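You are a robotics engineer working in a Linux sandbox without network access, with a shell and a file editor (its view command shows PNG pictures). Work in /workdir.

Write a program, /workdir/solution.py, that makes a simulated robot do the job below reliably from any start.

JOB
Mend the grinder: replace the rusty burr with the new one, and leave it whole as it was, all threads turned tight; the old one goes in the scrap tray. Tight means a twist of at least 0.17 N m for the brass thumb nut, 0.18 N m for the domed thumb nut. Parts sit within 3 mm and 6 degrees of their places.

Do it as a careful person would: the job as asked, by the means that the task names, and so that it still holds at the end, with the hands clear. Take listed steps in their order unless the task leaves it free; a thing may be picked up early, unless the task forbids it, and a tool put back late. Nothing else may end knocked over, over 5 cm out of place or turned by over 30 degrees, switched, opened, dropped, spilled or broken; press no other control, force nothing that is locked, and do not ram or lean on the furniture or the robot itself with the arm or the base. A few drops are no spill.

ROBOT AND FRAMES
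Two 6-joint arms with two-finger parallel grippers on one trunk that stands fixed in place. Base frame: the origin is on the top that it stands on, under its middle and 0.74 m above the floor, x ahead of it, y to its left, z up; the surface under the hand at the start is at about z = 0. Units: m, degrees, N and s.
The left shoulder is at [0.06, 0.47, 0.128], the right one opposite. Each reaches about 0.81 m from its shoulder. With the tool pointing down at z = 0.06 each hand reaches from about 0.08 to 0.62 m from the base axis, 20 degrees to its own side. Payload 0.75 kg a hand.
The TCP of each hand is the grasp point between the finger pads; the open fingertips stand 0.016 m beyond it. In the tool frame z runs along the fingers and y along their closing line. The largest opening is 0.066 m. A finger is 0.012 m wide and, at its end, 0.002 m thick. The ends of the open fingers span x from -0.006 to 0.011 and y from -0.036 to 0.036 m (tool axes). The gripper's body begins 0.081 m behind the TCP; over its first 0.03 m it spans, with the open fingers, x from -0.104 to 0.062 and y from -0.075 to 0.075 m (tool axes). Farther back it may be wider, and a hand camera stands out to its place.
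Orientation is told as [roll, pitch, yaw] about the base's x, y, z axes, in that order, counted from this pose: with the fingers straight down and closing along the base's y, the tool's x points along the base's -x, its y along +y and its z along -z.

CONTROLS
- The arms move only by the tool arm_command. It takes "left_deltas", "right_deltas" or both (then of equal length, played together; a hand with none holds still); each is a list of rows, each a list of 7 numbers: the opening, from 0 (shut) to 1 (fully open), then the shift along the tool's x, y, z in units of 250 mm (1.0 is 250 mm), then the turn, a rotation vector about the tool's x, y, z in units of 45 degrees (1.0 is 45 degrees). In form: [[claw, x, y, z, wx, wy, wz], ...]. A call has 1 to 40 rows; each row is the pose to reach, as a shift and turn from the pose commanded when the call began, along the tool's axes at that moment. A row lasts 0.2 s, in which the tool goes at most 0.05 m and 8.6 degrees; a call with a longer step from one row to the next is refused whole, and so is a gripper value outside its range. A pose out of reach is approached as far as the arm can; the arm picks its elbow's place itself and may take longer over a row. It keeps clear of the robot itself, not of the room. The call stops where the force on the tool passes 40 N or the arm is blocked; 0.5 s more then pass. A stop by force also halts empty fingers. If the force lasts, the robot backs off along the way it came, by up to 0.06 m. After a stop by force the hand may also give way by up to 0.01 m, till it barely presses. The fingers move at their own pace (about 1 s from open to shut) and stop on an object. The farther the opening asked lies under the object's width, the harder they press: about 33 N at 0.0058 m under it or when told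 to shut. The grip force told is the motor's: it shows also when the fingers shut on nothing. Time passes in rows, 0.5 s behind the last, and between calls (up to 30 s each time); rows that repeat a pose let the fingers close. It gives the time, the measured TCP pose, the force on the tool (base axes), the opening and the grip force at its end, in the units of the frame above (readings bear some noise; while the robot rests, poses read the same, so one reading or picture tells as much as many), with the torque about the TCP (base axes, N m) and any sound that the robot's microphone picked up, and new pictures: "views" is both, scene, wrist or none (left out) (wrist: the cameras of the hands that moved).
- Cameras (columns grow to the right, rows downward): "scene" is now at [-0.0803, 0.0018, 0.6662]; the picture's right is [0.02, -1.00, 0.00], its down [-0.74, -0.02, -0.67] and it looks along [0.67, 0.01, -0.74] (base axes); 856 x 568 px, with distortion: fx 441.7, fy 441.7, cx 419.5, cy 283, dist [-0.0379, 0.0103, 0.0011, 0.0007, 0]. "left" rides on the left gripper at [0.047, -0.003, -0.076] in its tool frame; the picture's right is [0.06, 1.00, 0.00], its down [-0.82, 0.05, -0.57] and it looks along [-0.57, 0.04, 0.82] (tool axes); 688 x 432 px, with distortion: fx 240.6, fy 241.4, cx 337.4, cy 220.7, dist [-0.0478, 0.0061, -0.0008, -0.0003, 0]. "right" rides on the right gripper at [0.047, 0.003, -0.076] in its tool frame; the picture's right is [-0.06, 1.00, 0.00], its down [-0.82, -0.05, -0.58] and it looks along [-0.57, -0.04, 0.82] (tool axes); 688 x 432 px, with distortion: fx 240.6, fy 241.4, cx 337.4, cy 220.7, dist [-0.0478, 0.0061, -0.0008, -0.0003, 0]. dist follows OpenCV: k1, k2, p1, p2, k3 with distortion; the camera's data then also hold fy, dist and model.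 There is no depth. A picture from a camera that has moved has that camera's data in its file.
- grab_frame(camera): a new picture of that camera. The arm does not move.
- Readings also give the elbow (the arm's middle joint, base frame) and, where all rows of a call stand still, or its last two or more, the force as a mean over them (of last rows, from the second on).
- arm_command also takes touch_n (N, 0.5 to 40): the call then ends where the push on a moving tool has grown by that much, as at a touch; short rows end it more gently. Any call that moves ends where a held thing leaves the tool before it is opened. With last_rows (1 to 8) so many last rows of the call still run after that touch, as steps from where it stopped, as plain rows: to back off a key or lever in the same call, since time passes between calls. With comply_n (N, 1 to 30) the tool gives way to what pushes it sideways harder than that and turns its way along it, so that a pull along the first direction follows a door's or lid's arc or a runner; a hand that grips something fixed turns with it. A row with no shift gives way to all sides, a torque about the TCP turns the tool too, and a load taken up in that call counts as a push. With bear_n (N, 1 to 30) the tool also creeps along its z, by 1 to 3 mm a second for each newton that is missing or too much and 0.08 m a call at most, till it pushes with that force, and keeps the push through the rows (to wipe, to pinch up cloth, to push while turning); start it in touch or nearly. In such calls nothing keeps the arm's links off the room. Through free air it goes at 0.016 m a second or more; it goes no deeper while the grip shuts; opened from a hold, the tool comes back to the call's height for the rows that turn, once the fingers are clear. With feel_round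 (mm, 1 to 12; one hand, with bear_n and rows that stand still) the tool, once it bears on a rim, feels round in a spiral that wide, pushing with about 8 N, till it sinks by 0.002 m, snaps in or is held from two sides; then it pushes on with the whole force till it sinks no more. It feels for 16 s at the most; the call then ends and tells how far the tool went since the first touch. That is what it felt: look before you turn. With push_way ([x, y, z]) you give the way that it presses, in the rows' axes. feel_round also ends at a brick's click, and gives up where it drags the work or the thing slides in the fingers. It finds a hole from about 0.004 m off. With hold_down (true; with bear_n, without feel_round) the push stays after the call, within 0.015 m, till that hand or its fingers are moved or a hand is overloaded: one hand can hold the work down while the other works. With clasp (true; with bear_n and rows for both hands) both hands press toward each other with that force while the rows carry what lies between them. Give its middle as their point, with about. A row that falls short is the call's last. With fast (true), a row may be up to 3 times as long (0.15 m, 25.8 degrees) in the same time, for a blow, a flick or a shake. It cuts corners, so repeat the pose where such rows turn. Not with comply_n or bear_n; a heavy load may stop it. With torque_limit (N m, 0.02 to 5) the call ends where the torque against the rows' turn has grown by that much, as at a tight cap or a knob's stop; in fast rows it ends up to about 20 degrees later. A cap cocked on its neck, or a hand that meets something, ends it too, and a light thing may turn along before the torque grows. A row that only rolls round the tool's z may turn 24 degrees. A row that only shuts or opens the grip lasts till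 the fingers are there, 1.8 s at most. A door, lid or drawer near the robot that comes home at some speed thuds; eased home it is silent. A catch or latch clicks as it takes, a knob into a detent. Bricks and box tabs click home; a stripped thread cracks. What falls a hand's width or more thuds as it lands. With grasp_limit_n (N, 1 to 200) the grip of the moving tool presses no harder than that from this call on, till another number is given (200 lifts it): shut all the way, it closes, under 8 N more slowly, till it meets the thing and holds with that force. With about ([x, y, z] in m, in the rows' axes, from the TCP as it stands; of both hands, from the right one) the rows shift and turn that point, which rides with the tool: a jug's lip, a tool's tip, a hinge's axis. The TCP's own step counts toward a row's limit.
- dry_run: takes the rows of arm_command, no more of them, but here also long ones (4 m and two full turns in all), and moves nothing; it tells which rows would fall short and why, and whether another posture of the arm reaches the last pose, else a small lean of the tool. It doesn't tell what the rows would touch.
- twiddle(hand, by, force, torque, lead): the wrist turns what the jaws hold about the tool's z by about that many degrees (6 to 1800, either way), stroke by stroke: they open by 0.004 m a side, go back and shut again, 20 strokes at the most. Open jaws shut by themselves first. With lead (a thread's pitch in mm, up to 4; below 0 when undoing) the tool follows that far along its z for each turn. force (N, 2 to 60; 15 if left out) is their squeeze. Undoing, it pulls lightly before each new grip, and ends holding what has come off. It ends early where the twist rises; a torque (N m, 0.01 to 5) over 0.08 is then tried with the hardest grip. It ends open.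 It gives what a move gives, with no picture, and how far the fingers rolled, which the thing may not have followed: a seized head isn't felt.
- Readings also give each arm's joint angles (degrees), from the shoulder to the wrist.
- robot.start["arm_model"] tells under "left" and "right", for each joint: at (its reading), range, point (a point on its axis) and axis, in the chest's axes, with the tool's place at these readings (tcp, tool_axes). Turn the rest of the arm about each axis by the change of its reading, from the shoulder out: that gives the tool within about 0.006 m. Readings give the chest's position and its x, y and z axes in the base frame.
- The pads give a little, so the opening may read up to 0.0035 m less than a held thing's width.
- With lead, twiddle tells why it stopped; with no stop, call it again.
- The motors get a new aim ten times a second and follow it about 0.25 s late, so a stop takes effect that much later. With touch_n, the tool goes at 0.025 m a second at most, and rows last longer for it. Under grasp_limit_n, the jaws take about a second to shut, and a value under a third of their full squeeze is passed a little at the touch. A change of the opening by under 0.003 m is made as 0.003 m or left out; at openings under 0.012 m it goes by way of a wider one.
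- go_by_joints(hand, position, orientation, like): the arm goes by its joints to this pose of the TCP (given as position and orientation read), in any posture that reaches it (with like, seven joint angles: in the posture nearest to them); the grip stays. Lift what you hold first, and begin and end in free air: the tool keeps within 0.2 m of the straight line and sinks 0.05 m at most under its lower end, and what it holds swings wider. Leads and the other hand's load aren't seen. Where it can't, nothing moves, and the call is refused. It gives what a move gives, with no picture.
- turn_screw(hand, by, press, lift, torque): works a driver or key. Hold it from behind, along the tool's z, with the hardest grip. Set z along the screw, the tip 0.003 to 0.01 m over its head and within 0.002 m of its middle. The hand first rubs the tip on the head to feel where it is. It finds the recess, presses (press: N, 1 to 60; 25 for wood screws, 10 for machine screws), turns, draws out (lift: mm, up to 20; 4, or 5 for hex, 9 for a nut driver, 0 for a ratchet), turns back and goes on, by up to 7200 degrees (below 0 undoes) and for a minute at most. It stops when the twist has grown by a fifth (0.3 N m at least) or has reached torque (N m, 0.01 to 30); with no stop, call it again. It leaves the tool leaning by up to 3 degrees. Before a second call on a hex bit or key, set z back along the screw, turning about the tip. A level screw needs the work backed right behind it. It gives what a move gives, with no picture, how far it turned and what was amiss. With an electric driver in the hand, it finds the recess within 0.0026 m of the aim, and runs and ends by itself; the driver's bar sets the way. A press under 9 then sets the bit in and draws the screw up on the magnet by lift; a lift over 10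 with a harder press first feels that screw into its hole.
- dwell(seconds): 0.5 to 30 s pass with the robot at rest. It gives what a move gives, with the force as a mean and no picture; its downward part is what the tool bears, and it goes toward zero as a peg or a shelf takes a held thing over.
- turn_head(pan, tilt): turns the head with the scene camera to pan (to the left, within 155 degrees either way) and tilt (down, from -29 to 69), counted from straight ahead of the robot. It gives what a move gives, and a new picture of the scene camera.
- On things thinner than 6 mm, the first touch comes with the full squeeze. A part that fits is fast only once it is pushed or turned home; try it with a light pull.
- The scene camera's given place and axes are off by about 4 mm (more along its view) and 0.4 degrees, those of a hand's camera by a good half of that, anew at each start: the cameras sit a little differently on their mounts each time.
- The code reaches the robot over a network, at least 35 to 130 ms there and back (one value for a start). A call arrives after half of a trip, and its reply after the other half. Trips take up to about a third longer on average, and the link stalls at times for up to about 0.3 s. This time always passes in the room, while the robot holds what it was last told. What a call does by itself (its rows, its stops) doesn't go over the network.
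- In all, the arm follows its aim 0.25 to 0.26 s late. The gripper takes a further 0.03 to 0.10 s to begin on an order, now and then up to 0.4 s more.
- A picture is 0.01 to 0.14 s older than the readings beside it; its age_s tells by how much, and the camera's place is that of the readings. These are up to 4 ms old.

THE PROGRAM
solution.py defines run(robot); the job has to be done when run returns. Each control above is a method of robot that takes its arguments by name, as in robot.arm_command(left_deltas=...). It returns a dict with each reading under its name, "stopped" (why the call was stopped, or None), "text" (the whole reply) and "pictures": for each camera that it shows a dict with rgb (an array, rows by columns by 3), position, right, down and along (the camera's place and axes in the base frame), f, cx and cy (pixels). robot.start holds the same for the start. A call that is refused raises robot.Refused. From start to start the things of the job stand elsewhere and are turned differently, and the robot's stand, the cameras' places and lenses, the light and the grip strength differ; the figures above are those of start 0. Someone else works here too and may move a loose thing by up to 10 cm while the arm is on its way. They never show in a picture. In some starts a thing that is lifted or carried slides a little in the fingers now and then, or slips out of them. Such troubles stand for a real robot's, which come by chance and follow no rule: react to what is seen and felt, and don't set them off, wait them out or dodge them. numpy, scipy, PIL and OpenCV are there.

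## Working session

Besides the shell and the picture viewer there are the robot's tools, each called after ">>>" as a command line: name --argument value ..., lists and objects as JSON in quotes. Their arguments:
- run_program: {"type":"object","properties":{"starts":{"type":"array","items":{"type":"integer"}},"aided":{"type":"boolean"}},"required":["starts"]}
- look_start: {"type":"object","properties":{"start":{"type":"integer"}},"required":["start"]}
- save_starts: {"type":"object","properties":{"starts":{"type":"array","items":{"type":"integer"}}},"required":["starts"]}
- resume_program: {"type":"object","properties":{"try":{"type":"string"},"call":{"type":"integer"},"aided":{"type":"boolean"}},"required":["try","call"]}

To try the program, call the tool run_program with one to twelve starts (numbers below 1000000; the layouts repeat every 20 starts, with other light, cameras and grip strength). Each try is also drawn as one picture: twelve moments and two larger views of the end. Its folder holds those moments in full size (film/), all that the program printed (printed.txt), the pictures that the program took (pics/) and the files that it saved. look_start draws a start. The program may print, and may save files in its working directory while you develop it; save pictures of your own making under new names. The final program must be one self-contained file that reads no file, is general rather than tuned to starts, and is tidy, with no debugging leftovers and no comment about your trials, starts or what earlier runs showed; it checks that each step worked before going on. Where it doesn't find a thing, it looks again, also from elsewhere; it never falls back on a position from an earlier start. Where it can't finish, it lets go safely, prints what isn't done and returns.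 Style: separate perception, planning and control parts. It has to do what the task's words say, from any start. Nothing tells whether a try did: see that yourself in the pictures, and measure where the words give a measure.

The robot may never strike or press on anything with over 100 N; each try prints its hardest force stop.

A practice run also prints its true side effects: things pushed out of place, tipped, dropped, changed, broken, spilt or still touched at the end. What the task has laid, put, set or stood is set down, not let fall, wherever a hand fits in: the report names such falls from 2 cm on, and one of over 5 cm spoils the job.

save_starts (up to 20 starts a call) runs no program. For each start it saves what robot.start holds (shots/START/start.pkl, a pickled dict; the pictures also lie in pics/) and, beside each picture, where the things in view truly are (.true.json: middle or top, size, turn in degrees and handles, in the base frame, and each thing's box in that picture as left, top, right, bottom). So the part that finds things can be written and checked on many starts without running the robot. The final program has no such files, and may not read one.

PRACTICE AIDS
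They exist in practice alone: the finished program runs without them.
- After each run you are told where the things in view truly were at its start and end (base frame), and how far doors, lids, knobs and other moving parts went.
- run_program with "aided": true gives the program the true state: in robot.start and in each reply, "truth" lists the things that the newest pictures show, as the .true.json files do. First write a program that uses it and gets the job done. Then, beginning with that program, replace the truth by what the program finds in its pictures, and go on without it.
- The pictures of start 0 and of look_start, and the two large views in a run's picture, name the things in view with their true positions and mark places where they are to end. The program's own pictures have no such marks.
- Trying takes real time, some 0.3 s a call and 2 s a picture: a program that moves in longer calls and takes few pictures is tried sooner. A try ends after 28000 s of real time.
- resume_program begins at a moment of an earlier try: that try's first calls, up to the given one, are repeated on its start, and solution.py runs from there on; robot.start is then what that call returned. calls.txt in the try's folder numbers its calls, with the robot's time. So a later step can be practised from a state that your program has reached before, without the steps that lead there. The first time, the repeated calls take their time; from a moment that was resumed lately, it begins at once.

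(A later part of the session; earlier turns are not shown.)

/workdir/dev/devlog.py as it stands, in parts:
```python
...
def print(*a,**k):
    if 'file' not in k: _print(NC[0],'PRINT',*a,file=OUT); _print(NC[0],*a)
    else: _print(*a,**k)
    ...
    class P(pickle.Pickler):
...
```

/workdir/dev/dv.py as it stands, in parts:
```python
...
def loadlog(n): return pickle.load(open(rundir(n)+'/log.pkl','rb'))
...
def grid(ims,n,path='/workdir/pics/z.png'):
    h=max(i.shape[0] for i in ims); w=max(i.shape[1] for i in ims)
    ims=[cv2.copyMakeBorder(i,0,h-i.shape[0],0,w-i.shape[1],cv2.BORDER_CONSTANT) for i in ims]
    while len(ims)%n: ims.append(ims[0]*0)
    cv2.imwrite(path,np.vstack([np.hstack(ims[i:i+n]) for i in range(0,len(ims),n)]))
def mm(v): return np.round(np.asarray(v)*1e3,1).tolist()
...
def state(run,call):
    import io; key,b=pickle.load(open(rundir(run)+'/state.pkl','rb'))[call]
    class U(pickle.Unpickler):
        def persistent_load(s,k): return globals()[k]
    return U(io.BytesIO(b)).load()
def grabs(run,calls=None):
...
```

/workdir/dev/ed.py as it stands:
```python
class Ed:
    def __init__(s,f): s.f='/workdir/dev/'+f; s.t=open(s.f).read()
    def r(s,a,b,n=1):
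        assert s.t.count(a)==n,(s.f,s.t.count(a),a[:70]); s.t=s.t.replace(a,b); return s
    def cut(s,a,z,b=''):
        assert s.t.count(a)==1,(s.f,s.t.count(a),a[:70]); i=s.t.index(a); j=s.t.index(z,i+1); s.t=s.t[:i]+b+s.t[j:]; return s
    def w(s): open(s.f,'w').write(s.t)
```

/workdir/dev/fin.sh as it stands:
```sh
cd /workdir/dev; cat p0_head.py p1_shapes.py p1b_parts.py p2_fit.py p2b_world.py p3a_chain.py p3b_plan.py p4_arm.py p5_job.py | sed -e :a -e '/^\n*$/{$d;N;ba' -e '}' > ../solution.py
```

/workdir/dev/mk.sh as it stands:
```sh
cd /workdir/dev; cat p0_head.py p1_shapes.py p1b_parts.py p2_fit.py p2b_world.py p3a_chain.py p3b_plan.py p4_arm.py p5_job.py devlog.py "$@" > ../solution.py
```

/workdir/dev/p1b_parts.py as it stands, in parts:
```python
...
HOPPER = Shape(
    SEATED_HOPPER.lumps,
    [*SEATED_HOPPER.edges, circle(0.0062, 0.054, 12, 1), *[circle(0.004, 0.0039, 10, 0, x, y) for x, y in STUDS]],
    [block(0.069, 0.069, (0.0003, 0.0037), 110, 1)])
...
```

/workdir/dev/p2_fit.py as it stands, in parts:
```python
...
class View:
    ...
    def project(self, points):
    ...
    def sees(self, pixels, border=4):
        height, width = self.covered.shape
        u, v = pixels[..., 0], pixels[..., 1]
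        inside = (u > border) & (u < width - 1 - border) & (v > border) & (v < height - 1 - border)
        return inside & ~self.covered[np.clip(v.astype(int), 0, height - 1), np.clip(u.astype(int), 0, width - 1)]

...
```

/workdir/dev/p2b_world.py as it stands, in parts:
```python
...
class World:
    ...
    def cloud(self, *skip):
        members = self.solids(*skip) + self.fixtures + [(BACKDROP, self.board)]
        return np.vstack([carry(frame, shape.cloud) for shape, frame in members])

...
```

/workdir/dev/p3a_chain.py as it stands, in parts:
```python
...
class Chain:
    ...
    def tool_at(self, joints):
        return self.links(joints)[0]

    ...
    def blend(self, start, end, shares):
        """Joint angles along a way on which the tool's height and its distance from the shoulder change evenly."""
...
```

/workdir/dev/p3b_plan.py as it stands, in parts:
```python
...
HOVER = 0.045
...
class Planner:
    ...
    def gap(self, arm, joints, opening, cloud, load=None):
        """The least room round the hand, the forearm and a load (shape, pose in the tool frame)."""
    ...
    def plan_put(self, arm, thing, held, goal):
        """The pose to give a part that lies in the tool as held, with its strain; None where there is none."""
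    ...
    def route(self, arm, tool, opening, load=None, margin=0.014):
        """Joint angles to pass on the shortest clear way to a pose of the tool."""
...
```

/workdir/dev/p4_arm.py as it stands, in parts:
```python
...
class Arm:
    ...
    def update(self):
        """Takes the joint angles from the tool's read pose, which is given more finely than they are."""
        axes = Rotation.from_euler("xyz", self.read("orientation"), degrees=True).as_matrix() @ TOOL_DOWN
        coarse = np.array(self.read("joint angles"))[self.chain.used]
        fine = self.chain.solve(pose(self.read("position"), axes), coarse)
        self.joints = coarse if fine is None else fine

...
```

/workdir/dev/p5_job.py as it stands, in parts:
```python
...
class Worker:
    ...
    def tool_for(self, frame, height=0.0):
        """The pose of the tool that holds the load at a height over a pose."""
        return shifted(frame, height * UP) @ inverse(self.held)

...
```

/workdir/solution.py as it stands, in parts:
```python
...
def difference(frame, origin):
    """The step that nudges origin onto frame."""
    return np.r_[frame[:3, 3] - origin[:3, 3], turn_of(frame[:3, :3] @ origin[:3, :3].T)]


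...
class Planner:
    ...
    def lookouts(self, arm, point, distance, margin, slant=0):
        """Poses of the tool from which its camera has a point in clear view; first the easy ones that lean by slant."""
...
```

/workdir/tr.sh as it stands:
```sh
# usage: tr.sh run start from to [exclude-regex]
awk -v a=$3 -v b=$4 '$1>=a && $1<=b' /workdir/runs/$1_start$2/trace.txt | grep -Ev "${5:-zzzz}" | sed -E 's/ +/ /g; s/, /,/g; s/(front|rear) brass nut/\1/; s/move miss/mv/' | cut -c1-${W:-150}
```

```bash
cd /workdir/dev; grep -E "FIND|BRING|TAKE|recognise|on_seat|lowered" ../runs/032_start15/trace.txt | cut -c1-120 | grep -vE "FIND domed|BRING domed"
```

```text
81    recognise domed nut None TRUE d=[-533, -1, -14] tilt 84 yaw -169.0 at [0.533, 0.001, 0.014]
89    recognise domed nut None TRUE d=[-533, -1, -14] tilt 84 yaw -169.0 at [0.533, 0.001, 0.014]
113    recognise domed nut None TRUE d=[-533, -1, -14] tilt 84 yaw -169.0 at [0.533, 0.001, 0.014]
117    recognise domed nut None TRUE d=[-533, -1, -14] tilt 84 yaw -169.0 at [0.533, 0.001, 0.014]
123    recognise domed nut None TRUE d=[-533, -1, -14] tilt 84 yaw -169.0 at [0.533, 0.001, 0.014]
123 BRING crank aside t 329.8
123   TAKE crank left lean 0 t 329.8
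159    lowered 0.1 p [420.6, 263.6, 28.3] F [-1.0, 2.1, 12.4] Tz -0.02 w 17.6/33
163 BRING front brass nut aside t 384.5
163   TAKE front brass nut left lean 0 t 384.5
243    lowered 0.5 p [241.1, 379.0, 31.5] F [-5.9, 1.0, 20.5] Tz -0.05 w 24.4/33
247 BRING rear brass nut aside t 537.6
247   TAKE rear brass nut right lean 0 t 537.6
366    lowered 1.2 p [260.0, -179.3, 30.1] F [0.1, -0.8, 7.1] Tz -0.06 w 23.3/32
370 BRING hopper aside t 732.8
370   TAKE hopper left lean 0 t 732.8
393 FIND hopper ([293, 57, 162], 0, -2) t 760.7
396    on_seat hopper 0.65/141#4 [-0.7, 0.6, 0.7] TRUE d=[2, 0, 1] tilt 0 yaw -92.0
396 BRING hopper aside t 764.5
396   TAKE hopper left lean 0 t 764.5
429    lowered 0.1 p [299.5, 240.7, 64.5] F [-2.7, 3.1, 15.0] Tz 0.07 w 20.2/33
438    recognise domed nut None TRUE d=[-533, -1, -14] tilt 84 yaw -169.0 at [0.533, 0.001, 0.014]
470    recognise domed nut None TRUE d=[-533, -1, -14] tilt 84 yaw -169.0 at [0.533, 0.001, 0.014]
470    recognise domed nut None TRUE d=[-533, -1, -14] tilt 84 yaw -169.0 at [0.533, 0.001, 0.014]
473    recognise domed nut ([535, -8, 14], 80, 105) TRUE d=[0, 0, 2] tilt 84 yaw -169.0
473   TAKE domed nut left lean 48 t 916.0
508    recognise domed nut ([465, 322, 34], 179, -19) TRUE d=[-1, 3, 2] tilt 180 yaw -82.0
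508   TAKE domed nut left lean 48 t 976.2
551    recognise domed nut ([397, 180, 32], 177, -103) TRUE d=[0, 0, 0] tilt 180 yaw -78.0
551   TAKE domed nut left lean 28 t 1061.2
580    recognise domed nut ([322, 357, 34], 179, -71) TRUE d=[0, 1, 2] tilt 180 yaw 115.0
580   TAKE domed nut left lean 48 t 1115.8
611    recognise domed nut ([342, 349, 34], 179, 28) TRUE d=[-1, 1, 2] tilt 180 yaw -21.0
611   TAKE domed nut left lean 48 t 1173.6
645    recognise domed nut ([251, 338, 12], 0, 0) TRUE d=[0, 1, 0] tilt 0 yaw 150.0
645   TAKE domed nut left lean 0 t 1245.1
670    recognise domed nut ([364, 355, 12], 0, 0) TRUE d=[-1, 1, 0] tilt 0 yaw -179.0
670   TAKE domed nut left lean 0 t 1290.2
697    recognise domed nut ([383, 363, 12], 0, 0) TRUE d=[-1, 2, 0] tilt 0 yaw 179.0
697   TAKE domed nut left lean 0 t 1338.6
726    recognise domed nut ([413, 377, 12], 0, 0) TRUE d=[-1, 3, 0] tilt 0 yaw 175.0
726   TAKE domed nut left lean 0 t 1390.3
```

```bash
cd /workdir/dev; export OMP_NUM_THREADS=1 OPENBLAS_NUM_THREADS=1; W=170 sh ../tr.sh 032 15 75 90 "fix|mv"; W=170 sh ../tr.sh 032 15 433 473 "fix|mv|travel"; cat > t58.py <<'E'
from dv import *
run=eval(sys.argv[1]); V=grabs(run,eval(sys.argv[2])); p=np.array(eval(sys.argv[3])); ims=[]
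for v in V:
    u=v.project(p)
    if v.sees(u[None])[0] or 0<u[0]<680 and 0<u[1]<430:
        r=int(240*.04/np.linalg.norm(v.eye-p)); x,y=int(u[0]),int(u[1]); 
        if x-r<0 or y-r<0: continue
        im=cv2.resize(v.rgb[y-r:y+r,x-r:x+r,::-1],(240,240),interpolation=cv2.INTER_CUBIC); cv2.putText(im,'%d %.2f'%(v.i,np.linalg.norm(v.eye-p)),(3,15),0,.5,(0,0,255),1); ims.append(im)
grid(ims[:15],5)
E
python t58.py "(32,15)" "[*range(75,90),*range(433,440),*range(466,476)]" "[.533,-.001,.014]"
```

```text
75 FIND domed nut ([359,115,179],1,162) t 169.9
76 travel left miss [-0.4,-2.7,-0.3] q [50.0,15.0,78.0,-2.0,87.0,-9.0] p [342.5,144.1,187.2] F [5.3,-6.3,2.3] Tz 0.03 w 21.0/0
78 guesses domed nut [('0.90 0.66/60',([526,8,27],89,140)),('0.86 0.59/58',([534,-5,17],91,117)),('0.64 0.49/50',([374,132,26],91,-3))] TRUE d=[-15,13,13] tilt 84 yaw -16
80 travel left miss [1.4,0.2,-0.3] q [56.0,47.0,48.0,-28.0,67.0,63.0] p [486.6,16.0,84.2] F [-4.1,6.5,-0.6] Tz 0.07 w 65.3/0
81 recognise domed nut None TRUE d=[-533,-1,-14] tilt 84 yaw -169.0 at [0.533,0.001,0.014]
82 travel left miss [-2.7,-0.3,-5.7] q [0.0,-30.0,107.0,-1.0,102.0,2.0] p [257.0,469.6,284.3] F [2.0,-0.5,0.9] Tz -0.01 w 65.3/0
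83 guesses domed nut [('0.78 0.50/73',([313,2,169],177,66)),('0.78 0.49/71',([325,6,156],175,180)),('0.78 0.55/57',([542,18,11],93,-164))] TRUE d=[-219,1,145] tilt 84 yaw
84 guesses domed nut [('0.80 0.64/67',([321,4,161],89,-157)),('0.80 0.49/67',([324,0,156],176,5)),('0.75 0.71/47',([331,-394,5],95,156))] TRUE d=[-221,0,148] tilt 84 yaw 
85 guesses domed nut [('0.84 0.57/83',([310,6,169],179,-20)),('0.80 0.49/60',([320,6,156],175,-27)),('0.78 0.71/20',([311,30,127],87,-156))] TRUE d=[-223,5,145] tilt 84 y
86 travel left miss [0.6,0.1,-3.1] q [63.0,48.0,15.0,-2.0,117.0,33.0] p [311.7,7.1,222.0] F [-2.3,4.3,-0.6] Tz -0.04 w 65.3/0
88 travel left miss [0.6,2.0,-5.9] q [49.0,23.0,66.0,26.0,82.0,-72.0] p [328.6,35.6,210.3] F [5.0,-6.3,0.4] Tz -0.04 w 65.3/0
89 recognise domed nut None TRUE d=[-533,-1,-14] tilt 84 yaw -169.0 at [0.533,0.001,0.014]
90 travel left miss [-0.1,-2.4,1.4] q [49.0,48.0,28.0,-2.0,103.0,49.0] p [430.7,59.9,160.4] F [-7.8,8.5,-3.7] Tz 0.02 w 65.3/0
433 sight hopper True 0.68/118#0 [299.8,240.5,12.0] [0.0,-0.0,-2.0] TRUE d=[0,0,0] tilt 0 yaw -92.0
433 FIND domed nut ([359,115,179],1,162) t 801.0
436 guesses domed nut [('0.89 0.75/78',([520,5,28],85,99)),('0.87 0.63/57',([535,-3,17],87,119)),('0.62 0.43/46',([375,121,26],87,-3))] TRUE d=[-14,14,15] tilt 84 yaw -16
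438 recognise domed nut None TRUE d=[-533,-1,-14] tilt 84 yaw -169.0 at [0.533,0.001,0.014]
440 guesses domed nut [('0.76 0.74/78',([560,2,15],89,-141)),('0.74 0.70/60',([295,261,27],83,-102)),('0.69 0.54/61',([239,-15,26],91,-95))] TRUE d=[20,-6,1] tilt 84 yaw 
441 guesses domed nut [('0.76 0.74/49',([326,-401,5],94,120)),('0.69 0.45/48',([545,10,12],90,-142)),('0.67 0.56/45',([301,252,26],89,-160))] TRUE d=[-212,-393,-10] tilt 
442 guesses domed nut [('0.81 0.78/62',([315,-18,27],87,-96)),('0.76 0.61/60',([567,101,15],91,-178)),('0.74 0.54/57',([539,6,8],94,-160))] TRUE d=[-218,-29,14] tilt 84 y
444 guesses domed nut [('0.81 0.50/51',([537,-5,13],90,113)),('0.69 0.39/40',([562,115,13],89,-140)),('0.60 0.42/33',([544,-23,14],93,180))] TRUE d=[0,3,-1] tilt 84 yaw -
446 guesses domed nut [('0.70 0.46/47',([565,166,14],89,-179)),('0.62 0.45/48',([559,213,20],91,82)),('0.57 0.46/38',([427,183,26],92,42))] TRUE d=[22,165,0] tilt 84 yaw 
448 guesses domed nut [('0.70 0.64/30',([310,223,27],90,118)),('0.62 0.53/39',([285,231,25],90,139)),('0.60 0.46/36',([347,312,24],85,-96))] TRUE d=[-227,231,13] tilt 84 
450 guesses domed nut [('0.61 0.39/40',([-6,-51,19],93,-2)),('0.60 0.46/42',([191,27,27],88,1)),('0.59 0.41/60',([30,-40,14],90,-35))] TRUE d=[-529,-52,4] tilt 84 yaw -16
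454 guesses domed nut [('0.72 0.75/93',([201,-15,18],97,-179)),('0.70 0.50/51',([265,19,110],6,0)),('0.68 0.69/92',([201,-31,22],97,-180))] TRUE d=[-342,-16,3] tilt 84 ya
456 guesses domed nut [('0.72 0.51/52',([526,-15,27],93,-162)),('0.63 0.56/44',([539,-183,11],92,180)),('0.62 0.50/51',([526,-42,27],93,-162))] TRUE d=[-16,-19,12] tilt 8
458 guesses domed nut [('0.62 0.51/55',([310,-406,14],91,91)),('0.62 0.40/36',([322,-317,13],91,-101)),('0.60 0.50/51',([242,-406,14],91,91))] TRUE d=[-223,-397,0] tilt 8
461 guesses domed nut [('0.58 0.37/48',([472,429,27],89,-83)),('0.56 0.46/67',([411,434,25],82,-87)),('0.55 0.39/57',([450,416,14],99,90))] TRUE d=[-60,419,13] tilt 84 ya
463 guesses domed nut [('0.65 0.58/40',([340,129,27],88,86)),('0.64 0.48/40',([268,133,26],86,87)),('0.63 0.49/23',([267,-71,26],91,160))] TRUE d=[-193,138,13] tilt 84 ya
465 guesses domed nut [('0.71 0.44/36',([371,110,26],87,-2)),('0.67 0.54/45',([369,53,27],87,-2)),('0.64 0.44/36',([371,98,26],87,-2))] TRUE d=[-152,108,13] tilt 84 yaw -
467 guesses domed nut [('0.70 0.57/31',([219,50,26],85,179)),('0.69 0.50/25',([217,-4,26],88,178)),('0.62 0.52/76',([194,17,26],96,0))] TRUE d=[-324,49,13] tilt 84 yaw -1
470 recognise domed nut None TRUE d=[-533,-1,-14] tilt 84 yaw -169.0 at [0.533,0.001,0.014]
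470 recognise domed nut None TRUE d=[-533,-1,-14] tilt 84 yaw -169.0 at [0.533,0.001,0.014]
473 recognise domed nut ([535,-8,14],80,105) TRUE d=[0,0,2] tilt 84 yaw -169.0
473 BRING domed nut aside t 916.0
473 TAKE domed nut left lean 48 t 916.0
```

View /workdir/pics/z.png

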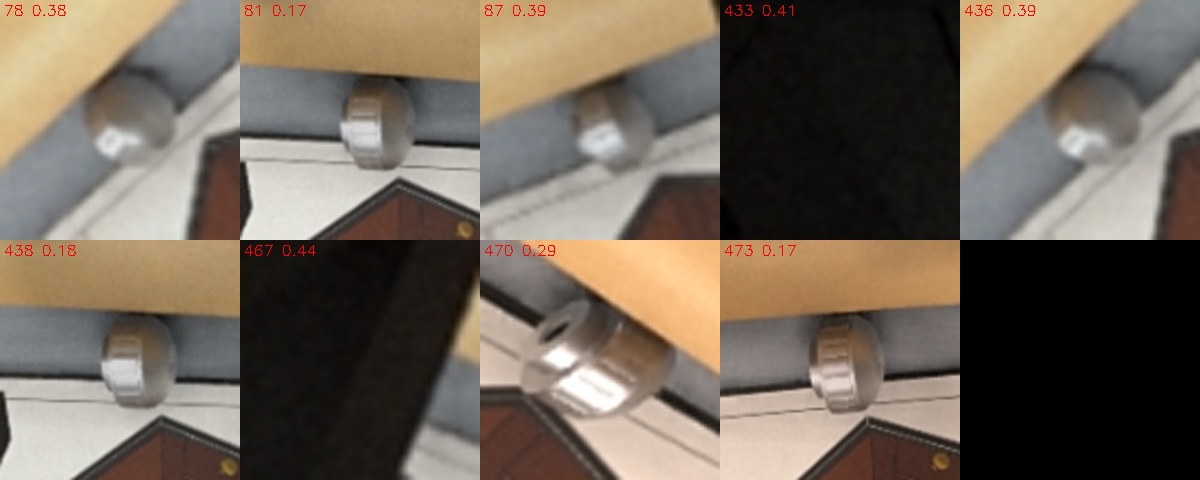

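```bash
cd /workdir/dev; export OMP_NUM_THREADS=1 OPENBLAS_NUM_THREADS=1; python - <<'E'
from ed import Ed
Ed('p2b_world.py').r("present |= sum(proofs) > 20 * (1.1","present |= np.mean(proofs) > 10 * (1.1").w()
Ed('p5_job.py').r('''            options = ((arm, tool) for arm in arms for tool in self.planner.lookouts(arm, point, distance, 0.02, slant)
                       if all(np.linalg.norm(difference(tool, other)[3:]) > 70 for other in taken))
''','''            options = ((arm, tool) for apart, arm in product((70, 20), arms)
                       for tool in self.planner.lookouts(arm, point, distance, 0.02, slant)
                       if all(np.linalg.norm(difference(tool, other)[3:]) > apart for other in taken))
''').w()
E
sh fin.sh; python unused.py; awk 'length>120' ../solution.py; sh mk.sh e_drop.py
```

```text
local outline {'eye'}
undefined set()
```

>>> run_program --starts '[0,2,3,6,8,10,11,14]' --aided true

```text
start 0: the program ran to its end; ended at 1628 s after 925 calls; force stops 0; side effects: none; picture: runs/033_start0/film.png
truly, at the start (base frame, m): grounds drawer middle [0.272, 0.11, 0.045], turned -90.0 degrees; burr middle [0.287, 0.322, 0.03], turned -175.0 degrees; iron hopper middle [0.295, 0.11, 0.124], turned -90.0 degrees; crank middle [0.295, 0.067, 0.169], turned -90.0 degrees; brass thumb nut middle [0.238, 0.167, 0.109], turned -90.0 degrees; brass thumb nut middle [0.352, 0.053, 0.109], turned -90.0 degrees; domed thumb nut middle [0.295, 0.11, 0.173], turned -90.0 degrees; rusty burr middle [0.295, 0.11, 0.115], turned -90.0 degrees; scrap top [0.28, -0.315, 0.004], turned -90.0 degrees; coffee grinder middle [0.295, 0.11, 0.092], turned -90.0 degrees; grinder parts board middle [0.355, 0.11, 0.006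], turned -90.0 degrees; scrap tray middle [0.28, -0.315, 0.011], turned -90.0 degrees; grinder leaflet middle [0.648, 0.134, 0.133], turned -87.0 degrees
truly, at the end (base frame, m): grounds drawer middle [0.272, 0.11, 0.045], turned -90.0 degrees; burr middle [0.296, 0.109, 0.115], turned -180.0 degrees; iron hopper middle [0.295, 0.11, 0.124], turned -90.0 degrees; crank middle [0.295, 0.067, 0.169], turned -91.0 degrees; brass thumb nut middle [0.238, 0.167, 0.109], turned -20.0 degrees; brass thumb nut middle [0.352, 0.053, 0.109], turned -66.0 degrees; domed thumb nut middle [0.295, 0.11, 0.173], turned 59.0 degrees; rusty burr middle [0.268, -0.321, 0.022], turned -151.0 degrees; scrap top [0.28, -0.315, 0.004], turned -90.0 degrees; scrap tray middle [0.28, -0.315, 0.011], turned -90.0 degrees; coffee grinder middle [0.295, 0.11, 0.092], turned -90.0 degrees
325 DROP hopper [0.41, 0.28, 0.17]
327 Setback: the hopper slipped out of the hand
460 DROP new burr [0.3, 0.27, 0.13]
462 Setback: the new burr slipped out of the hand
537 DROP hopper [0.38, 0.2, 0.25]
539 Setback: the hopper slipped out of the hand
923 The grinder has its new burr and is whole again; the rusty burr is in the scrap tray.
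925 cpu 335

start 2: the program ran to its end; ended at 1518 s after 962 calls; force stops 0; side effects: none; picture: runs/033_start2/film.png
truly, at the start (base frame, m): grounds drawer middle [0.272, 0.06, 0.045], turned -90.0 degrees; burr middle [0.329, -0.094, 0.03], turned -141.0 degrees; iron hopper middle [0.295, 0.06, 0.124], turned -90.0 degrees; crank middle [0.295, 0.017, 0.169], turned -90.0 degrees; brass thumb nut middle [0.238, 0.117, 0.109], turned -90.0 degrees; brass thumb nut middle [0.352, 0.003, 0.109], turned -90.0 degrees; domed thumb nut middle [0.295, 0.06, 0.173], turned -90.0 degrees; rusty burr middle [0.295, 0.06, 0.115], turned -90.0 degrees; scrap top [0.28, -0.365, 0.004], turned -90.0 degrees; coffee grinder middle [0.295, 0.06, 0.092], turned -90.0 degrees; grinder parts board middle [0.355, 0.06, 0.006], turned -90.0 degrees; scrap tray middle [0.28, -0.365, 0.011], turned -90.0 degrees; grinder leaflet middle [0.652, 0.102, 0.133], turned -96.0 degrees
truly, at the end (base frame, m): grounds drawer middle [0.269, 0.059, 0.045], turned -92.0 degrees; burr middle [0.292, 0.058, 0.115], turned -137.0 degrees; iron hopper middle [0.293, 0.058, 0.124], turned -92.0 degrees; crank middle [0.291, 0.015, 0.169], turned -91.0 degrees; brass thumb nut middle [0.237, 0.117, 0.109], turned -64.0 degrees; brass thumb nut middle [0.348, -0.001, 0.109], turned 22.0 degrees; domed thumb nut middle [0.292, 0.058, 0.173], turned 55.0 degrees; rusty burr middle [0.288, -0.361, 0.022], turned -147.0 degrees; scrap top [0.28, -0.365, 0.004], turned -90.0 degrees; scrap tray middle [0.28, -0.365, 0.011], turned -90.0 degrees
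463 DROP hopper [0.29, 0.06, 0.24]
465 Setback: the hopper slipped out of the hand
547 DROP rear brass nut [0.28, -0.06, 0.14]
549 Setback: the rear brass nut slipped out of the hand
577 Setback: the right arm has no clear way to [ 0.44  -0.232  0.077]
960 The grinder has its new burr and is whole again; the rusty burr is in the scrap tray.
962 cpu 157

start 3: the program ran to its end; ended at 1887 s after 1018 calls; force stops 0; side effects: none; picture: runs/033_start3/film.png
truly, at the start (base frame, m): grounds drawer middle [0.271, 0.11, 0.045], turned -90.0 degrees; burr middle [0.219, 0.27, 0.03], turned 121.0 degrees; iron hopper middle [0.295, 0.11, 0.124], turned -90.0 degrees; crank middle [0.295, 0.067, 0.169], turned -90.0 degrees; brass thumb nut middle [0.238, 0.167, 0.109], turned -90.0 degrees; brass thumb nut middle [0.352, 0.053, 0.109], turned -90.0 degrees; domed thumb nut middle [0.295, 0.11, 0.173], turned -90.0 degrees; rusty burr middle [0.295, 0.11, 0.115], turned -90.0 degrees; scrap top [0.28, -0.315, 0.004], turned -90.0 degrees; coffee grinder middle [0.295, 0.11, 0.092], turned -90.0 degrees; grinder parts board middle [0.355, 0.11, 0.006], turned -90.0 degrees; scrap tray middle [0.28, -0.315, 0.011], turned -90.0 degrees; grinder leaflet middle [0.662, 0.121, 0.133], turned -90.0 degrees
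truly, at the end (base frame, m): grounds drawer middle [0.271, 0.11, 0.045], turned -90.0 degrees; burr middle [0.294, 0.111, 0.115], turned 122.0 degrees; iron hopper middle [0.294, 0.111, 0.124], turned -91.0 degrees; crank middle [0.293, 0.067, 0.169], turned -92.0 degrees; brass thumb nut middle [0.238, 0.167, 0.109], turned -57.0 degrees; brass thumb nut middle [0.351, 0.053, 0.109], turned -66.0 degrees; domed thumb nut middle [0.295, 0.11, 0.173], turned 6.0 degrees; rusty burr middle [0.265, -0.316, 0.022], turned -128.0 degrees; scrap top [0.28, -0.315, 0.004], turned -90.0 degrees; scrap tray middle [0.28, -0.315, 0.011], turned -90.0 degrees; coffee grinder middle [0.295, 0.11, 0.092], turned -90.0 degrees
322 DROP hopper [0.32, 0.15, 0.26]
324 Setback: the hopper slipped out of the hand
399 DROP rusty burr [0.3, 0.08, 0.22]
401 Setback: the rusty burr slipped out of the hand
573 DROP rear brass nut [0.39, 0.12, 0.27]
575 Setback: the rear brass nut slipped out of the hand
588 Setback: the left arm has no clear way to [0.394 0.12  0.075]
615 Setback: the left arm has no clear way to [ 0.14  -0.003  0.062]
633 Setback: the left arm has no clear way to [0.395 0.116 0.075]
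661 Setback: the left arm has no clear way to [ 0.14  -0.003  0.062]
1016 The grinder has its new burr and is whole again; the rusty burr is in the scrap tray.
1018 cpu 427

start 6: the program ran to its end; ended at 1659 s after 1024 calls; force stops 0; side effects: none; picture: runs/033_start6/film.png
truly, at the start (base frame, m): grounds drawer middle [0.272, -0.04, 0.045], turned -90.0 degrees; burr middle [0.3, 0.172, 0.03], turned -88.0 degrees; iron hopper middle [0.295, -0.04, 0.124], turned -90.0 degrees; crank middle [0.295, -0.083, 0.169], turned -90.0 degrees; brass thumb nut middle [0.238, 0.017, 0.109], turned -90.0 degrees; brass thumb nut middle [0.352, -0.097, 0.109], turned -90.0 degrees; domed thumb nut middle [0.295, -0.04, 0.173], turned -90.0 degrees; rusty burr middle [0.295, -0.04, 0.115], turned -90.0 degrees; scrap top [0.28, -0.465, 0.004], turned -90.0 degrees; scrap tray middle [0.28, -0.465, 0.011], turned -90.0 degrees; coffee grinder middle [0.295, -0.04, 0.092], turned -90.0 degrees; grinder parts board middle [0.355, -0.04, 0.006], turned -90.0 degrees
truly, at the end (base frame, m): grounds drawer middle [0.271, -0.041, 0.045], turned -91.0 degrees; burr middle [0.295, -0.042, 0.115], turned -121.0 degrees; iron hopper middle [0.295, -0.041, 0.124], turned -91.0 degrees; crank middle [0.294, -0.084, 0.169], turned -90.0 degrees; brass thumb nut middle [0.238, 0.017, 0.109], turned -75.0 degrees; brass thumb nut middle [0.351, -0.099, 0.109], turned -97.0 degrees; domed thumb nut middle [0.294, -0.041, 0.173], turned 49.0 degrees; rusty burr middle [0.287, -0.46, 0.022], turned 153.0 degrees; scrap top [0.28, -0.465, 0.004], turned -90.0 degrees; scrap tray middle [0.28, -0.465, 0.011], turned -90.0 degrees
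196 DROP front brass nut [0.24, 0.09, 0.11]
198 Setback: the front brass nut slipped out of the hand
423 DROP hopper [0.29, -0.21, 0.15]
425 Setback: the hopper slipped out of the hand
486 DROP rusty burr [0.3, -0.04, 0.23]
488 Setback: the rusty burr slipped out of the hand
547 Setback: the new burr slipped out of the hand
1022 The grinder has its new burr and is whole again; the rusty burr is in the scrap tray.
1024 cpu 201

start 8: the program ran to its end; ended at 1299 s after 841 calls; force stops 0; side effects: none; picture: runs/033_start8/film.png
truly, at the start (base frame, m): grounds drawer middle [0.271, 0.11, 0.045], turned -90.0 degrees; burr middle [0.222, 0.313, 0.03], turned -9.0 degrees; iron hopper middle [0.295, 0.11, 0.124], turned -90.0 degrees; crank middle [0.295, 0.067, 0.169], turned -90.0 degrees; brass thumb nut middle [0.238, 0.167, 0.109], turned -90.0 degrees; brass thumb nut middle [0.352, 0.053, 0.109], turned -90.0 degrees; domed thumb nut middle [0.295, 0.11, 0.173], turned -90.0 degrees; rusty burr middle [0.295, 0.11, 0.115], turned -90.0 degrees; scrap top [0.28, -0.315, 0.004], turned -90.0 degrees; coffee grinder middle [0.295, 0.11, 0.092], turned -90.0 degrees; grinder parts board middle [0.355, 0.11, 0.006], turned -90.0 degrees; scrap tray middle [0.28, -0.315, 0.011], turned -90.0 degrees; grinder leaflet middle [0.667, 0.065, 0.133], turned -88.0 degrees
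truly, at the end (base frame, m): grounds drawer middle [0.272, 0.11, 0.045], turned -90.0 degrees; burr middle [0.296, 0.109, 0.115], turned -2.0 degrees; iron hopper middle [0.296, 0.109, 0.124], turned -90.0 degrees; crank middle [0.295, 0.067, 0.169], turned -90.0 degrees; brass thumb nut middle [0.238, 0.166, 0.109], turned -91.0 degrees; brass thumb nut middle [0.353, 0.053, 0.109], turned -57.0 degrees; domed thumb nut middle [0.295, 0.11, 0.173], turned 15.0 degrees; rusty burr middle [0.277, -0.316, 0.022], turned -138.0 degrees; scrap top [0.28, -0.315, 0.004], turned -90.0 degrees; scrap tray middle [0.28, -0.315, 0.011], turned -90.0 degrees; coffee grinder middle [0.295, 0.11, 0.092], turned -90.0 degrees
359 DROP rusty burr [0.32, 0.06, 0.23]
361 Setback: the rusty burr slipped out of the hand
839 The grinder has its new burr and is whole again; the rusty burr is in the scrap tray.
841 cpu 117

start 10: the program ran to its end; ended at 269 s after 117 calls; force stops 0; side effects: none; picture: runs/033_start10/film.png
truly, at the start (base frame, m): grounds drawer middle [0.271, 0.06, 0.045], turned -90.0 degrees; burr middle [0.337, 0.204, 0.03], turned 71.0 degrees; iron hopper middle [0.295, 0.06, 0.124], turned -90.0 degrees; crank middle [0.295, 0.017, 0.169], turned -90.0 degrees; brass thumb nut middle [0.238, 0.117, 0.109], turned -90.0 degrees; brass thumb nut middle [0.352, 0.003, 0.109], turned -90.0 degrees; domed thumb nut middle [0.295, 0.06, 0.173], turned -90.0 degrees; rusty burr middle [0.295, 0.06, 0.115], turned -90.0 degrees; scrap top [0.28, -0.365, 0.004], turned -90.0 degrees; coffee grinder middle [0.295, 0.06, 0.092], turned -90.0 degrees; grinder parts board middle [0.355, 0.06, 0.006], turned -90.0 degrees; scrap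 tray middle [0.28, -0.365, 0.011], turned -90.0 degrees
truly, at the end (base frame, m): grounds drawer middle [0.271, 0.06, 0.045], turned -90.0 degrees; burr middle [0.337, 0.204, 0.03], turned 71.0 degrees; iron hopper middle [0.295, 0.06, 0.124], turned -90.0 degrees; crank middle [0.296, 0.015, 0.163], turned -89.0 degrees; brass thumb nut middle [0.238, 0.117, 0.109], turned -90.0 degrees; brass thumb nut middle [0.352, 0.003, 0.109], turned -90.0 degrees; domed thumb nut middle [0.235, 0.153, 0.025], turned -45.0 degrees; rusty burr middle [0.295, 0.06, 0.115], turned -90.0 degrees; scrap top [0.28, -0.365, 0.004], turned -90.0 degrees; coffee grinder middle [0.295, 0.06, 0.092], turned -90.0 degrees; grinder parts board middle [0.355, 0.06, 0.006], turned -90.0 degrees; scrap tray middle [0.28, -0.365, 0.011], turned -90.0 degrees; grinder leaflet middle [0.67, 0.062, 0.133], turned -91.0 degrees
73 DROP domed nut [0.28, 0.13, 0.18]
75 Setback: the domed nut slipped out of the hand
97 Setback: the robot refused a move: row 4 steps farther than a row can; nothing moved
99 Setback: the left arm fell short of its aim
100 Setback: the left arm fell short of its aim
100 Setback: the robot refused a move: row 5 steps farther than a row can; nothing moved
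100 Setback: the robot refused a move: row 5 steps farther than a row can; nothing moved
100 Setback: the robot refused a move: row 5 steps farther than a row can; nothing moved
100 Setback: the robot refused a move: row 5 steps farther than a row can; nothing moved
100 Setback: the robot refused a move: row 5 steps farther than a row can; nothing moved
100 Setback: the robot refused a move: row 5 steps farther than a row can; nothing moved
100 Setback: the robot refused a move: row 5 steps farther than a row can; nothing moved
100 Setback: the robot refused a move: row 5 steps farther than a row can; nothing moved
100 Setback: the robot refused a move: row 5 steps farther than a row can; nothing moved
100 Setback: the robot refused a move: row 5 steps farther than a row can; nothing moved
100 Setback: the robot refused a move: row 5 steps farther than a row can; nothing moved
100 Setback: the robot refused a move: row 5 steps farther than a row can; nothing moved
100 Setback: the robot refused a move: row 5 steps farther than a row can; nothing moved
100 Setback: the robot refused a move: row 5 steps farther than a row can; nothing moved
100 Setback: the robot refused a move: row 5 steps farther than a row can; nothing moved
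100 Not finished: too much went wrong. Not in place: domed nut, rusty burr, new burr.
100 cpu 81

start 11: the program ran to its end; ended at 1151 s after 623 calls; force stops 1, the hardest at 40 N; side effects: cm base tipped; cm base was pushed out of place; picture: runs/033_start11/film.png
truly, at the start (base frame, m): grounds drawer middle [0.271, 0.06, 0.045], turned -90.0 degrees; burr middle [0.32, 0.22, 0.03], turned -80.0 degrees; iron hopper middle [0.295, 0.06, 0.124], turned -90.0 degrees; crank middle [0.295, 0.017, 0.169], turned -90.0 degrees; brass thumb nut middle [0.238, 0.117, 0.109], turned -90.0 degrees; brass thumb nut middle [0.352, 0.003, 0.109], turned -90.0 degrees; domed thumb nut middle [0.295, 0.06, 0.173], turned -90.0 degrees; rusty burr middle [0.295, 0.06, 0.115], turned -90.0 degrees; scrap top [0.28, -0.365, 0.004], turned -90.0 degrees; coffee grinder middle [0.295, 0.06, 0.092], turned -90.0 degrees; grinder parts board middle [0.355, 0.06, 0.006], turned -90.0 degrees; scrap tray middle [0.28, -0.365, 0.011], turned -90.0 degrees; grinder leaflet middle [0.649, 0.027, 0.133], turned -87.0 degrees
truly, at the end (base frame, m): grounds drawer middle [0.27, -0.008, 0.089], turned 81.0 degrees; burr middle [0.319, 0.22, 0.03], turned -81.0 degrees; iron hopper middle [0.29, -0.165, 0.063], turned 90.0 degrees; crank middle [0.422, 0.181, 0.03], turned -90.0 degrees; brass thumb nut middle [0.237, 0.343, 0.02], turned -86.0 degrees; brass thumb nut middle [0.41, -0.171, 0.02], turned 178.0 degrees; domed thumb nut middle [0.241, 0.262, 0.022], turned -16.0 degrees; rusty burr middle [0.28, -0.08, 0.083], turned 152.0 degrees; scrap top [0.28, -0.365, 0.004], turned -90.0 degrees; scrap tray middle [0.28, -0.365, 0.011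], turned -90.0 degrees
64 DROP domed nut [0.27, 0.18, 0.14]
66 Setback: the domed nut slipped out of the hand
403 Setback: the right arm stopped in row 4 (right hand): the force on the tool passed its limit at 40 N (the readings are from after the stop); the commanded pose is now the measured one
435 Setback: the right hand's camera does not find the grinder
444 Setback: the grinder was not found on its board
450 Setback: the grinder was not found on its board
456 Setback: the grinder was not found on its board
462 Setback: the grinder was not found on its board
478 Setback: the right hand's camera does not find the grinder
486 Setback: the grinder was not found on its board
502 Setback: the right hand's camera does not find the grinder
511 Setback: the grinder was not found on its board
527 Setback: the right hand's camera does not find the grinder
536 Setback: the grinder was not found on its board
552 Setback: the right hand's camera does not find the grinder
570 Setback: the right hand's camera does not find the grinder
579 Setback: the grinder was not found on its board
595 Setback: the right hand's camera does not find the grinder
604 Setback: the grinder was not found on its board
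620 Setback: the right hand's camera does not find the grinder
620 Not finished: too much went wrong. Not in place: domed nut, crank, front brass nut, rear brass nut, hopper, rusty burr, new burr.
623 cpu 259

start 14: the program ran to its end; ended at 4010 s after 1507 calls; force stops 0; side effects: cm burr old was dropped, not set down; picture: runs/033_start14/film.png
truly, at the start (base frame, m): grounds drawer middle [0.271, 0.06, 0.045], turned -90.0 degrees; burr middle [0.212, 0.237, 0.03], turned 142.0 degrees; iron hopper middle [0.295, 0.06, 0.124], turned -90.0 degrees; crank middle [0.295, 0.017, 0.169], turned -90.0 degrees; brass thumb nut middle [0.238, 0.117, 0.109], turned -90.0 degrees; brass thumb nut middle [0.352, 0.003, 0.109], turned -90.0 degrees; domed thumb nut middle [0.295, 0.06, 0.173], turned -90.0 degrees; rusty burr middle [0.295, 0.06, 0.115], turned -90.0 degrees; scrap top [0.28, -0.365, 0.004], turned -90.0 degrees; coffee grinder middle [0.295, 0.06, 0.092], turned -90.0 degrees; grinder parts board middle [0.355, 0.06, 0.006], turned -90.0 degrees; scrap tray middle [0.28, -0.365, 0.011], turned -90.0 degrees
truly, at the end (base frame, m): grounds drawer middle [0.272, 0.06, 0.045], turned -90.0 degrees; burr middle [0.212, 0.237, 0.03], turned 142.0 degrees; iron hopper middle [0.361, 0.256, 0.039], turned -90.0 degrees; crank middle [0.439, 0.091, 0.03], turned -90.0 degrees; brass thumb nut middle [0.281, 0.376, 0.02], turned -83.0 degrees; brass thumb nut middle [0.361, 0.376, 0.02], turned -92.0 degrees; domed thumb nut middle [0.241, 0.317, 0.022], turned -33.0 degrees; rusty burr middle [0.34, -0.036, 0.036], turned -93.0 degrees; scrap top [0.28, -0.365, 0.004], turned -90.0 degrees; scrap tray middle [0.28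, -0.365, 0.011], turned -90.0 degrees
271 DROP rear brass nut [0.4, 0.3, 0.1]
273 Setback: the rear brass nut slipped out of the hand
369 DROP rusty burr [0.35, -0.03, 0.23]
371 Setback: the rusty burr slipped out of the hand
473 Setback: the rusty burr is not where it should be
520 Setback: the rusty burr is not where it should be
568 Setback: the rusty burr is not where it should be
623 Setback: the rusty burr is not where it should be
692 Setback: the rusty burr is not where it should be
752 Setback: the rusty burr is not where it should be
795 Setback: the rusty burr is not where it should be
838 Setback: the rusty burr is not where it should be
942 Setback: the rusty burr is not where it should be
990 Setback: the rusty burr is not where it should be
1087 Setback: the rusty burr is not where it should be
1151 Setback: the rusty burr is not where it should be
1204 Setback: the rusty burr is not where it should be
1264 Setback: the rusty burr is not where it should be
1316 Setback: the rusty burr is not where it should be
1431 Setback: the rusty burr is not where it should be
1504 Setback: the rusty burr is not where it should be
1504 Not finished: too much went wrong. Not in place: domed nut, crank, front brass nut, rear brass nut, hopper, rusty burr, new burr.
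1507 cpu 1181
```

```bash
cd /workdir/dev; grep -E "BRING|FIND" ../runs/033_start11/trace.txt | cut -c1-80; W=160 sh ../tr.sh 033 11 378 412 "stops so far"
```

```text
12 FIND new burr None t 43.3
17 BRING domed nut aside t 54.7
69 FIND domed nut ([266, 182, 118], 0, 160) t 163.0
76 BRING domed nut aside t 176.6
109 FIND domed nut ([310, 299, 17], 0, -148) t 222.7
119 BRING domed nut aside t 250.6
151 BRING crank aside t 300.6
185 BRING front brass nut aside t 340.0
274 BRING rear brass nut aside t 499.3
384 BRING hopper aside t 685.5
378 feel miss [-0.5,-1.1,-1.7] p [397.9,-181.2,28.2] F [1.9,1.6,1.5] Tz -0.02 w 24.2/33
379 feel miss [0.1,-0.5,2.3] p [398.5,-180.6,28.0] F [-2.0,-2.5,4.2] Tz -0.03 w 24.2/33
380 feel miss [0.2,-0.5,4.6] p [398.6,-180.6,27.8] F [-5.1,-5.3,9.1] Tz -0.03 w 24.2/33
380 lowered 0.6 p [398.6,-180.6,27.8] F [-5.1,-5.3,9.1] Tz -0.03 w 24.2/33
383 mv [-1.2,-1.4,-5.8] p [397.2,-178.9,57.4] F [0.6,0.0,-4.2] Tz 0.0 w 34.1/0
384 sight rear True 0.86/69#0 [400.9,-180.4,12.5] tl 0 TRUE d=[-8,-9,1] tilt 0 yaw 178.0
384 BRING hopper aside t 685.5
384 TAKE hopper right lean 20 t 685.5
387 travel right miss [0.2,1.2,-0.7] q [64.0,31.0,50.0,11.0,76.0,-27.0] p [288.6,48.0,210.1] F [-3.1,-7.5,-3.2] Tz 0.0 w 31.0/0
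388 fix [0.5,-0.0,1.2] [0.3,0.0,0.1] 0.85 212 w129
388 fix [0.5,-0.2,1.2] [0.4,0.1,0.1] 0.87 217 w134
388 sight hopper True 0.60/104#0 [0.1,-0.2,0.2] [-0.0,-0.0,-3.0] TRUE d=[-5,-7,0] tilt 0 yaw -92.0
389 mv [0.2,1.1,-4.4] p [288.5,48.5,170.6] F [4.9,9.9,2.2] Tz 0.03 w 31.0/0
390 fix [-0.2,-0.1,-0.2] [0.0,0.0,0.0] 0.80 159 w81
390 sight hopper True 0.58/74#0 [0.1,-0.1,0.4] [-0.0,-0.0,-3.0] TRUE d=[-5,-7,0] tilt 0 yaw -92.0
391 mv [0.2,-0.3,1.0] p [288.4,47.2,154.2] F [5.1,9.5,1.2] Tz 0.04 w 31.0/0
392 fix [0.1,-0.1,0.0] [0.0,-0.0,0.1] 0.76 133 w63
392 sight hopper True 0.59/66#0 [-0.8,0.3,1.5] [1.0,1.0,-4.0] TRUE d=[-5,-7,1] tilt 0 yaw -92.0
398 pull True p [287.6,46.1,157.5] F [-0.6,-1.7,-9.9] Tz 0.04 w 20.1/33
399 mv [-0.0,-1.4,-9.8] p [287.6,44.7,177.7] F [-3.1,-7.1,-8.5] Tz -0.01 w 20.1/34
400 mv [-1.1,-0.6,3.3] p [286.5,45.6,211.0] F [-4.5,-10.3,-10.7] Tz 0.02 w 20.1/33
401 mv [-0.5,0.4,-0.3] p [287.1,46.5,238.1] F [-4.5,-8.7,-10.9] Tz -0.02 w 20.1/33
402 load 0.65/75#5 H [15.1,-0.1,52.7] rel [-0.7,-1.1,86.4] [-0.3,-0.1,-4.3] TRUE d=[-6,-7,0] tilt 0 yaw -93.0
403 PRINT Setback: the right arm stopped in row 4 (right hand): the force on the tool passed its limit at 40 N (the readings are from after the stop); the comma
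403 WITHDRAW
404 mv [0.5,1.8,-4.5] p [299.0,22.6,194.0] F [-3.9,-8.5,-9.3] Tz 0.01 w 20.1/33
405 mv [0.2,1.0,-7.3] p [298.7,21.8,191.1] F [6.2,11.9,-2.8] Tz 0.0 w 20.1/33
406 mv [-0.9,-0.0,-1.2] p [297.5,20.8,197.3] F [6.2,11.9,-3.3] Tz 0.02 w 20.1/33
408 travel right miss [10.1,-10.7,12.9] q [48.0,-1.0,114.0,18.0,46.0,-50.0] p [289.9,-154.5,124.6] F [-3.2,-8.8,10.9] Tz 0.41 w 20.1/33
409 load 0.35/42#1 H [12.6,-0.9,49.5] rel [14.7,-199.4,-23.1] [0.3,-2.6,-1.3] TRUE d=[-8,-21,-13] tilt 79 yaw -83.0 at [0.299,-0.128,0.114]
410 feel miss [-1.4,-2.5,-12.6] p [278.2,-148.0,106.1] F [-4.5,-7.1,-5.9] Tz -0.28 w 20.1/33
411 feel miss [0.0,2.1,1.3] p [279.6,-143.4,101.2] F [0.1,-0.8,-2.9] Tz -0.01 w 20.1/33
412 feel miss [-0.3,1.8,2.3] p [279.3,-143.6,97.6] F [0.2,-2.2,2.4] Tz -0.07 w 20.1/33
```

```bash
cd /workdir/dev; export OMP_NUM_THREADS=1 OPENBLAS_NUM_THREADS=1; cat > t61.py <<'E'
from dv import *
run=(33,11); L=loadlog(run); 
for l in L:
    if l[0]=='arm_command' and l[3] in (403,407,408): print(l[3],np.array(l[1]['right_deltas']).round(3)[:14,1:]*[250,250,250,45,45,45])
w=state(run,403); W=w.world; P=w.planner; a=w.arms[1]
r=[l for l in L if l[0]=='arm_command' and l[3]==401][0][2]; w.rig.reading.update(r); a.update()
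put=P.plan_put(a,w.load,w.held,'aside'); print(put); T=w.tool_for(put[1],HOVER); load=(HOPPER,w.held); cloud=W.cloud()
way=P.route(a,T,a.width,load); q=a.joints+a.offsets
for e in way:
    for j in a.chain.blend(q,e,np.linspace(0,1,21)): print(mm(a.chain.tool_at(j)[:3,3]),mm(P.gap(a,j,a.width,cloud,load)))
    q=e
E
python t61.py
```

```text
403 [[  6.75   -1.25  -16.25    0.225  -0.81   -0.315]
 [ 22.75   -6.25  -30.25    0.225  -0.855  -0.54 ]
 [ 38.75  -10.    -44.25    0.18   -0.9    -0.765]
 [ 54.25  -13.    -58.      0.135  -0.99   -1.035]
 [ 69.75  -15.    -71.75    0.09   -1.08   -1.26 ]
 [ 84.75  -16.    -85.25    0.045  -1.215  -1.485]
 [ 93.    -15.5   -92.     -0.09   -1.08   -1.62 ]]
407 [[ 10.25   -1.5    -3.5     0.135  -0.54   -0.225]
 [ 30.75   -3.5   -10.5     0.54   -1.53   -0.495]
 [ 50.75   -5.    -17.25    0.99   -2.565  -0.72 ]
 [ 70.75   -5.25  -24.      1.575  -3.51   -0.9  ]
 [ 90.25   -4.75  -30.75    2.25   -4.455  -1.08 ]
 [100.     -4.25  -34.      2.61   -4.905  -1.125]]
408 [[ 10.75   -0.25    6.25    0.27    0.09    0.135]
 [ 31.5    -0.     17.5     0.9     0.18    0.405]
 [ 52.5     0.25   28.75    1.665   0.315   0.675]
 [ 73.5     0.75   40.      2.43    0.54    0.945]
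 [ 94.5     1.75   51.25    3.285   0.855   1.17 ]
 [104.75    2.25   56.75    3.735   1.08    1.26 ]]
(np.float64(23.340797901281245), array([[ 0.9986,  0.0523,  0.    ,  0.28  ],
       [-0.0523,  0.9986,  0.    , -0.14  ],
       [ 0.    ,  0.    ,  1.    ,  0.012 ],
       [ 0.    ,  0.    ,  0.    ,  1.    ]]))
[287.1, 46.5, 238.1] 19.6
[288.5, 40.4, 240.1] 17.3
[289.8, 34.2, 242.0] 15.2
[291.0, 28.1, 243.9] 17.0
[292.2, 22.0, 245.8] 18.9
[293.2, 15.9, 247.7] 20.8
[294.2, 9.8, 249.6] 22.7
[295.0, 3.8, 251.6] 24.7
[295.8, -2.3, 253.5] 26.6
[296.5, -8.3, 255.4] 28.5
[297.1, -14.3, 257.3] 30.5
[297.6, -20.2, 259.3] 32.4
[298.1, -26.1, 261.2] 34.4
[298.4, -32.0, 263.2] 36.4
[298.7, -37.9, 265.1] 38.4
[298.9, -43.7, 267.0] 40.4
[299.0, -49.6, 269.0] 42.4
[299.0, -55.4, 270.9] 44.4
[298.9, -61.1, 272.9] 46.4
[298.8, -66.9, 274.8] 48.5
[298.5, -72.6, 276.7] 50.2
[298.5, -72.6, 276.7] 50.2
[297.6, -76.1, 268.5] 50.2
[296.7, -79.7, 260.2] 50.2
[295.7, -83.2, 251.9] 50.0
[294.8, -86.8, 243.6] 50.0
[293.8, -90.3, 235.3] 50.0
[292.9, -93.9, 227.0] 50.0
[292.0, -97.4, 218.7] 50.0
[291.0, -101.0, 210.4] 44.3
[290.1, -104.6, 202.2] 36.1
[289.1, -108.1, 193.9] 27.9
[288.2, -111.6, 185.7] 28.2
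[287.3, -115.2, 177.4] 25.9
[286.3, -118.8, 169.2] 21.7
[285.4, -122.3, 161.0] 25.5
[284.5, -125.9, 152.8] 29.3
[283.6, -129.4, 144.6] 33.1
[282.6, -133.0, 136.4] 37.0
[281.7, -136.6, 128.2] 40.8
[280.8, -140.2, 120.0] 40.0
[279.8, -143.8, 111.7] 40.6
```

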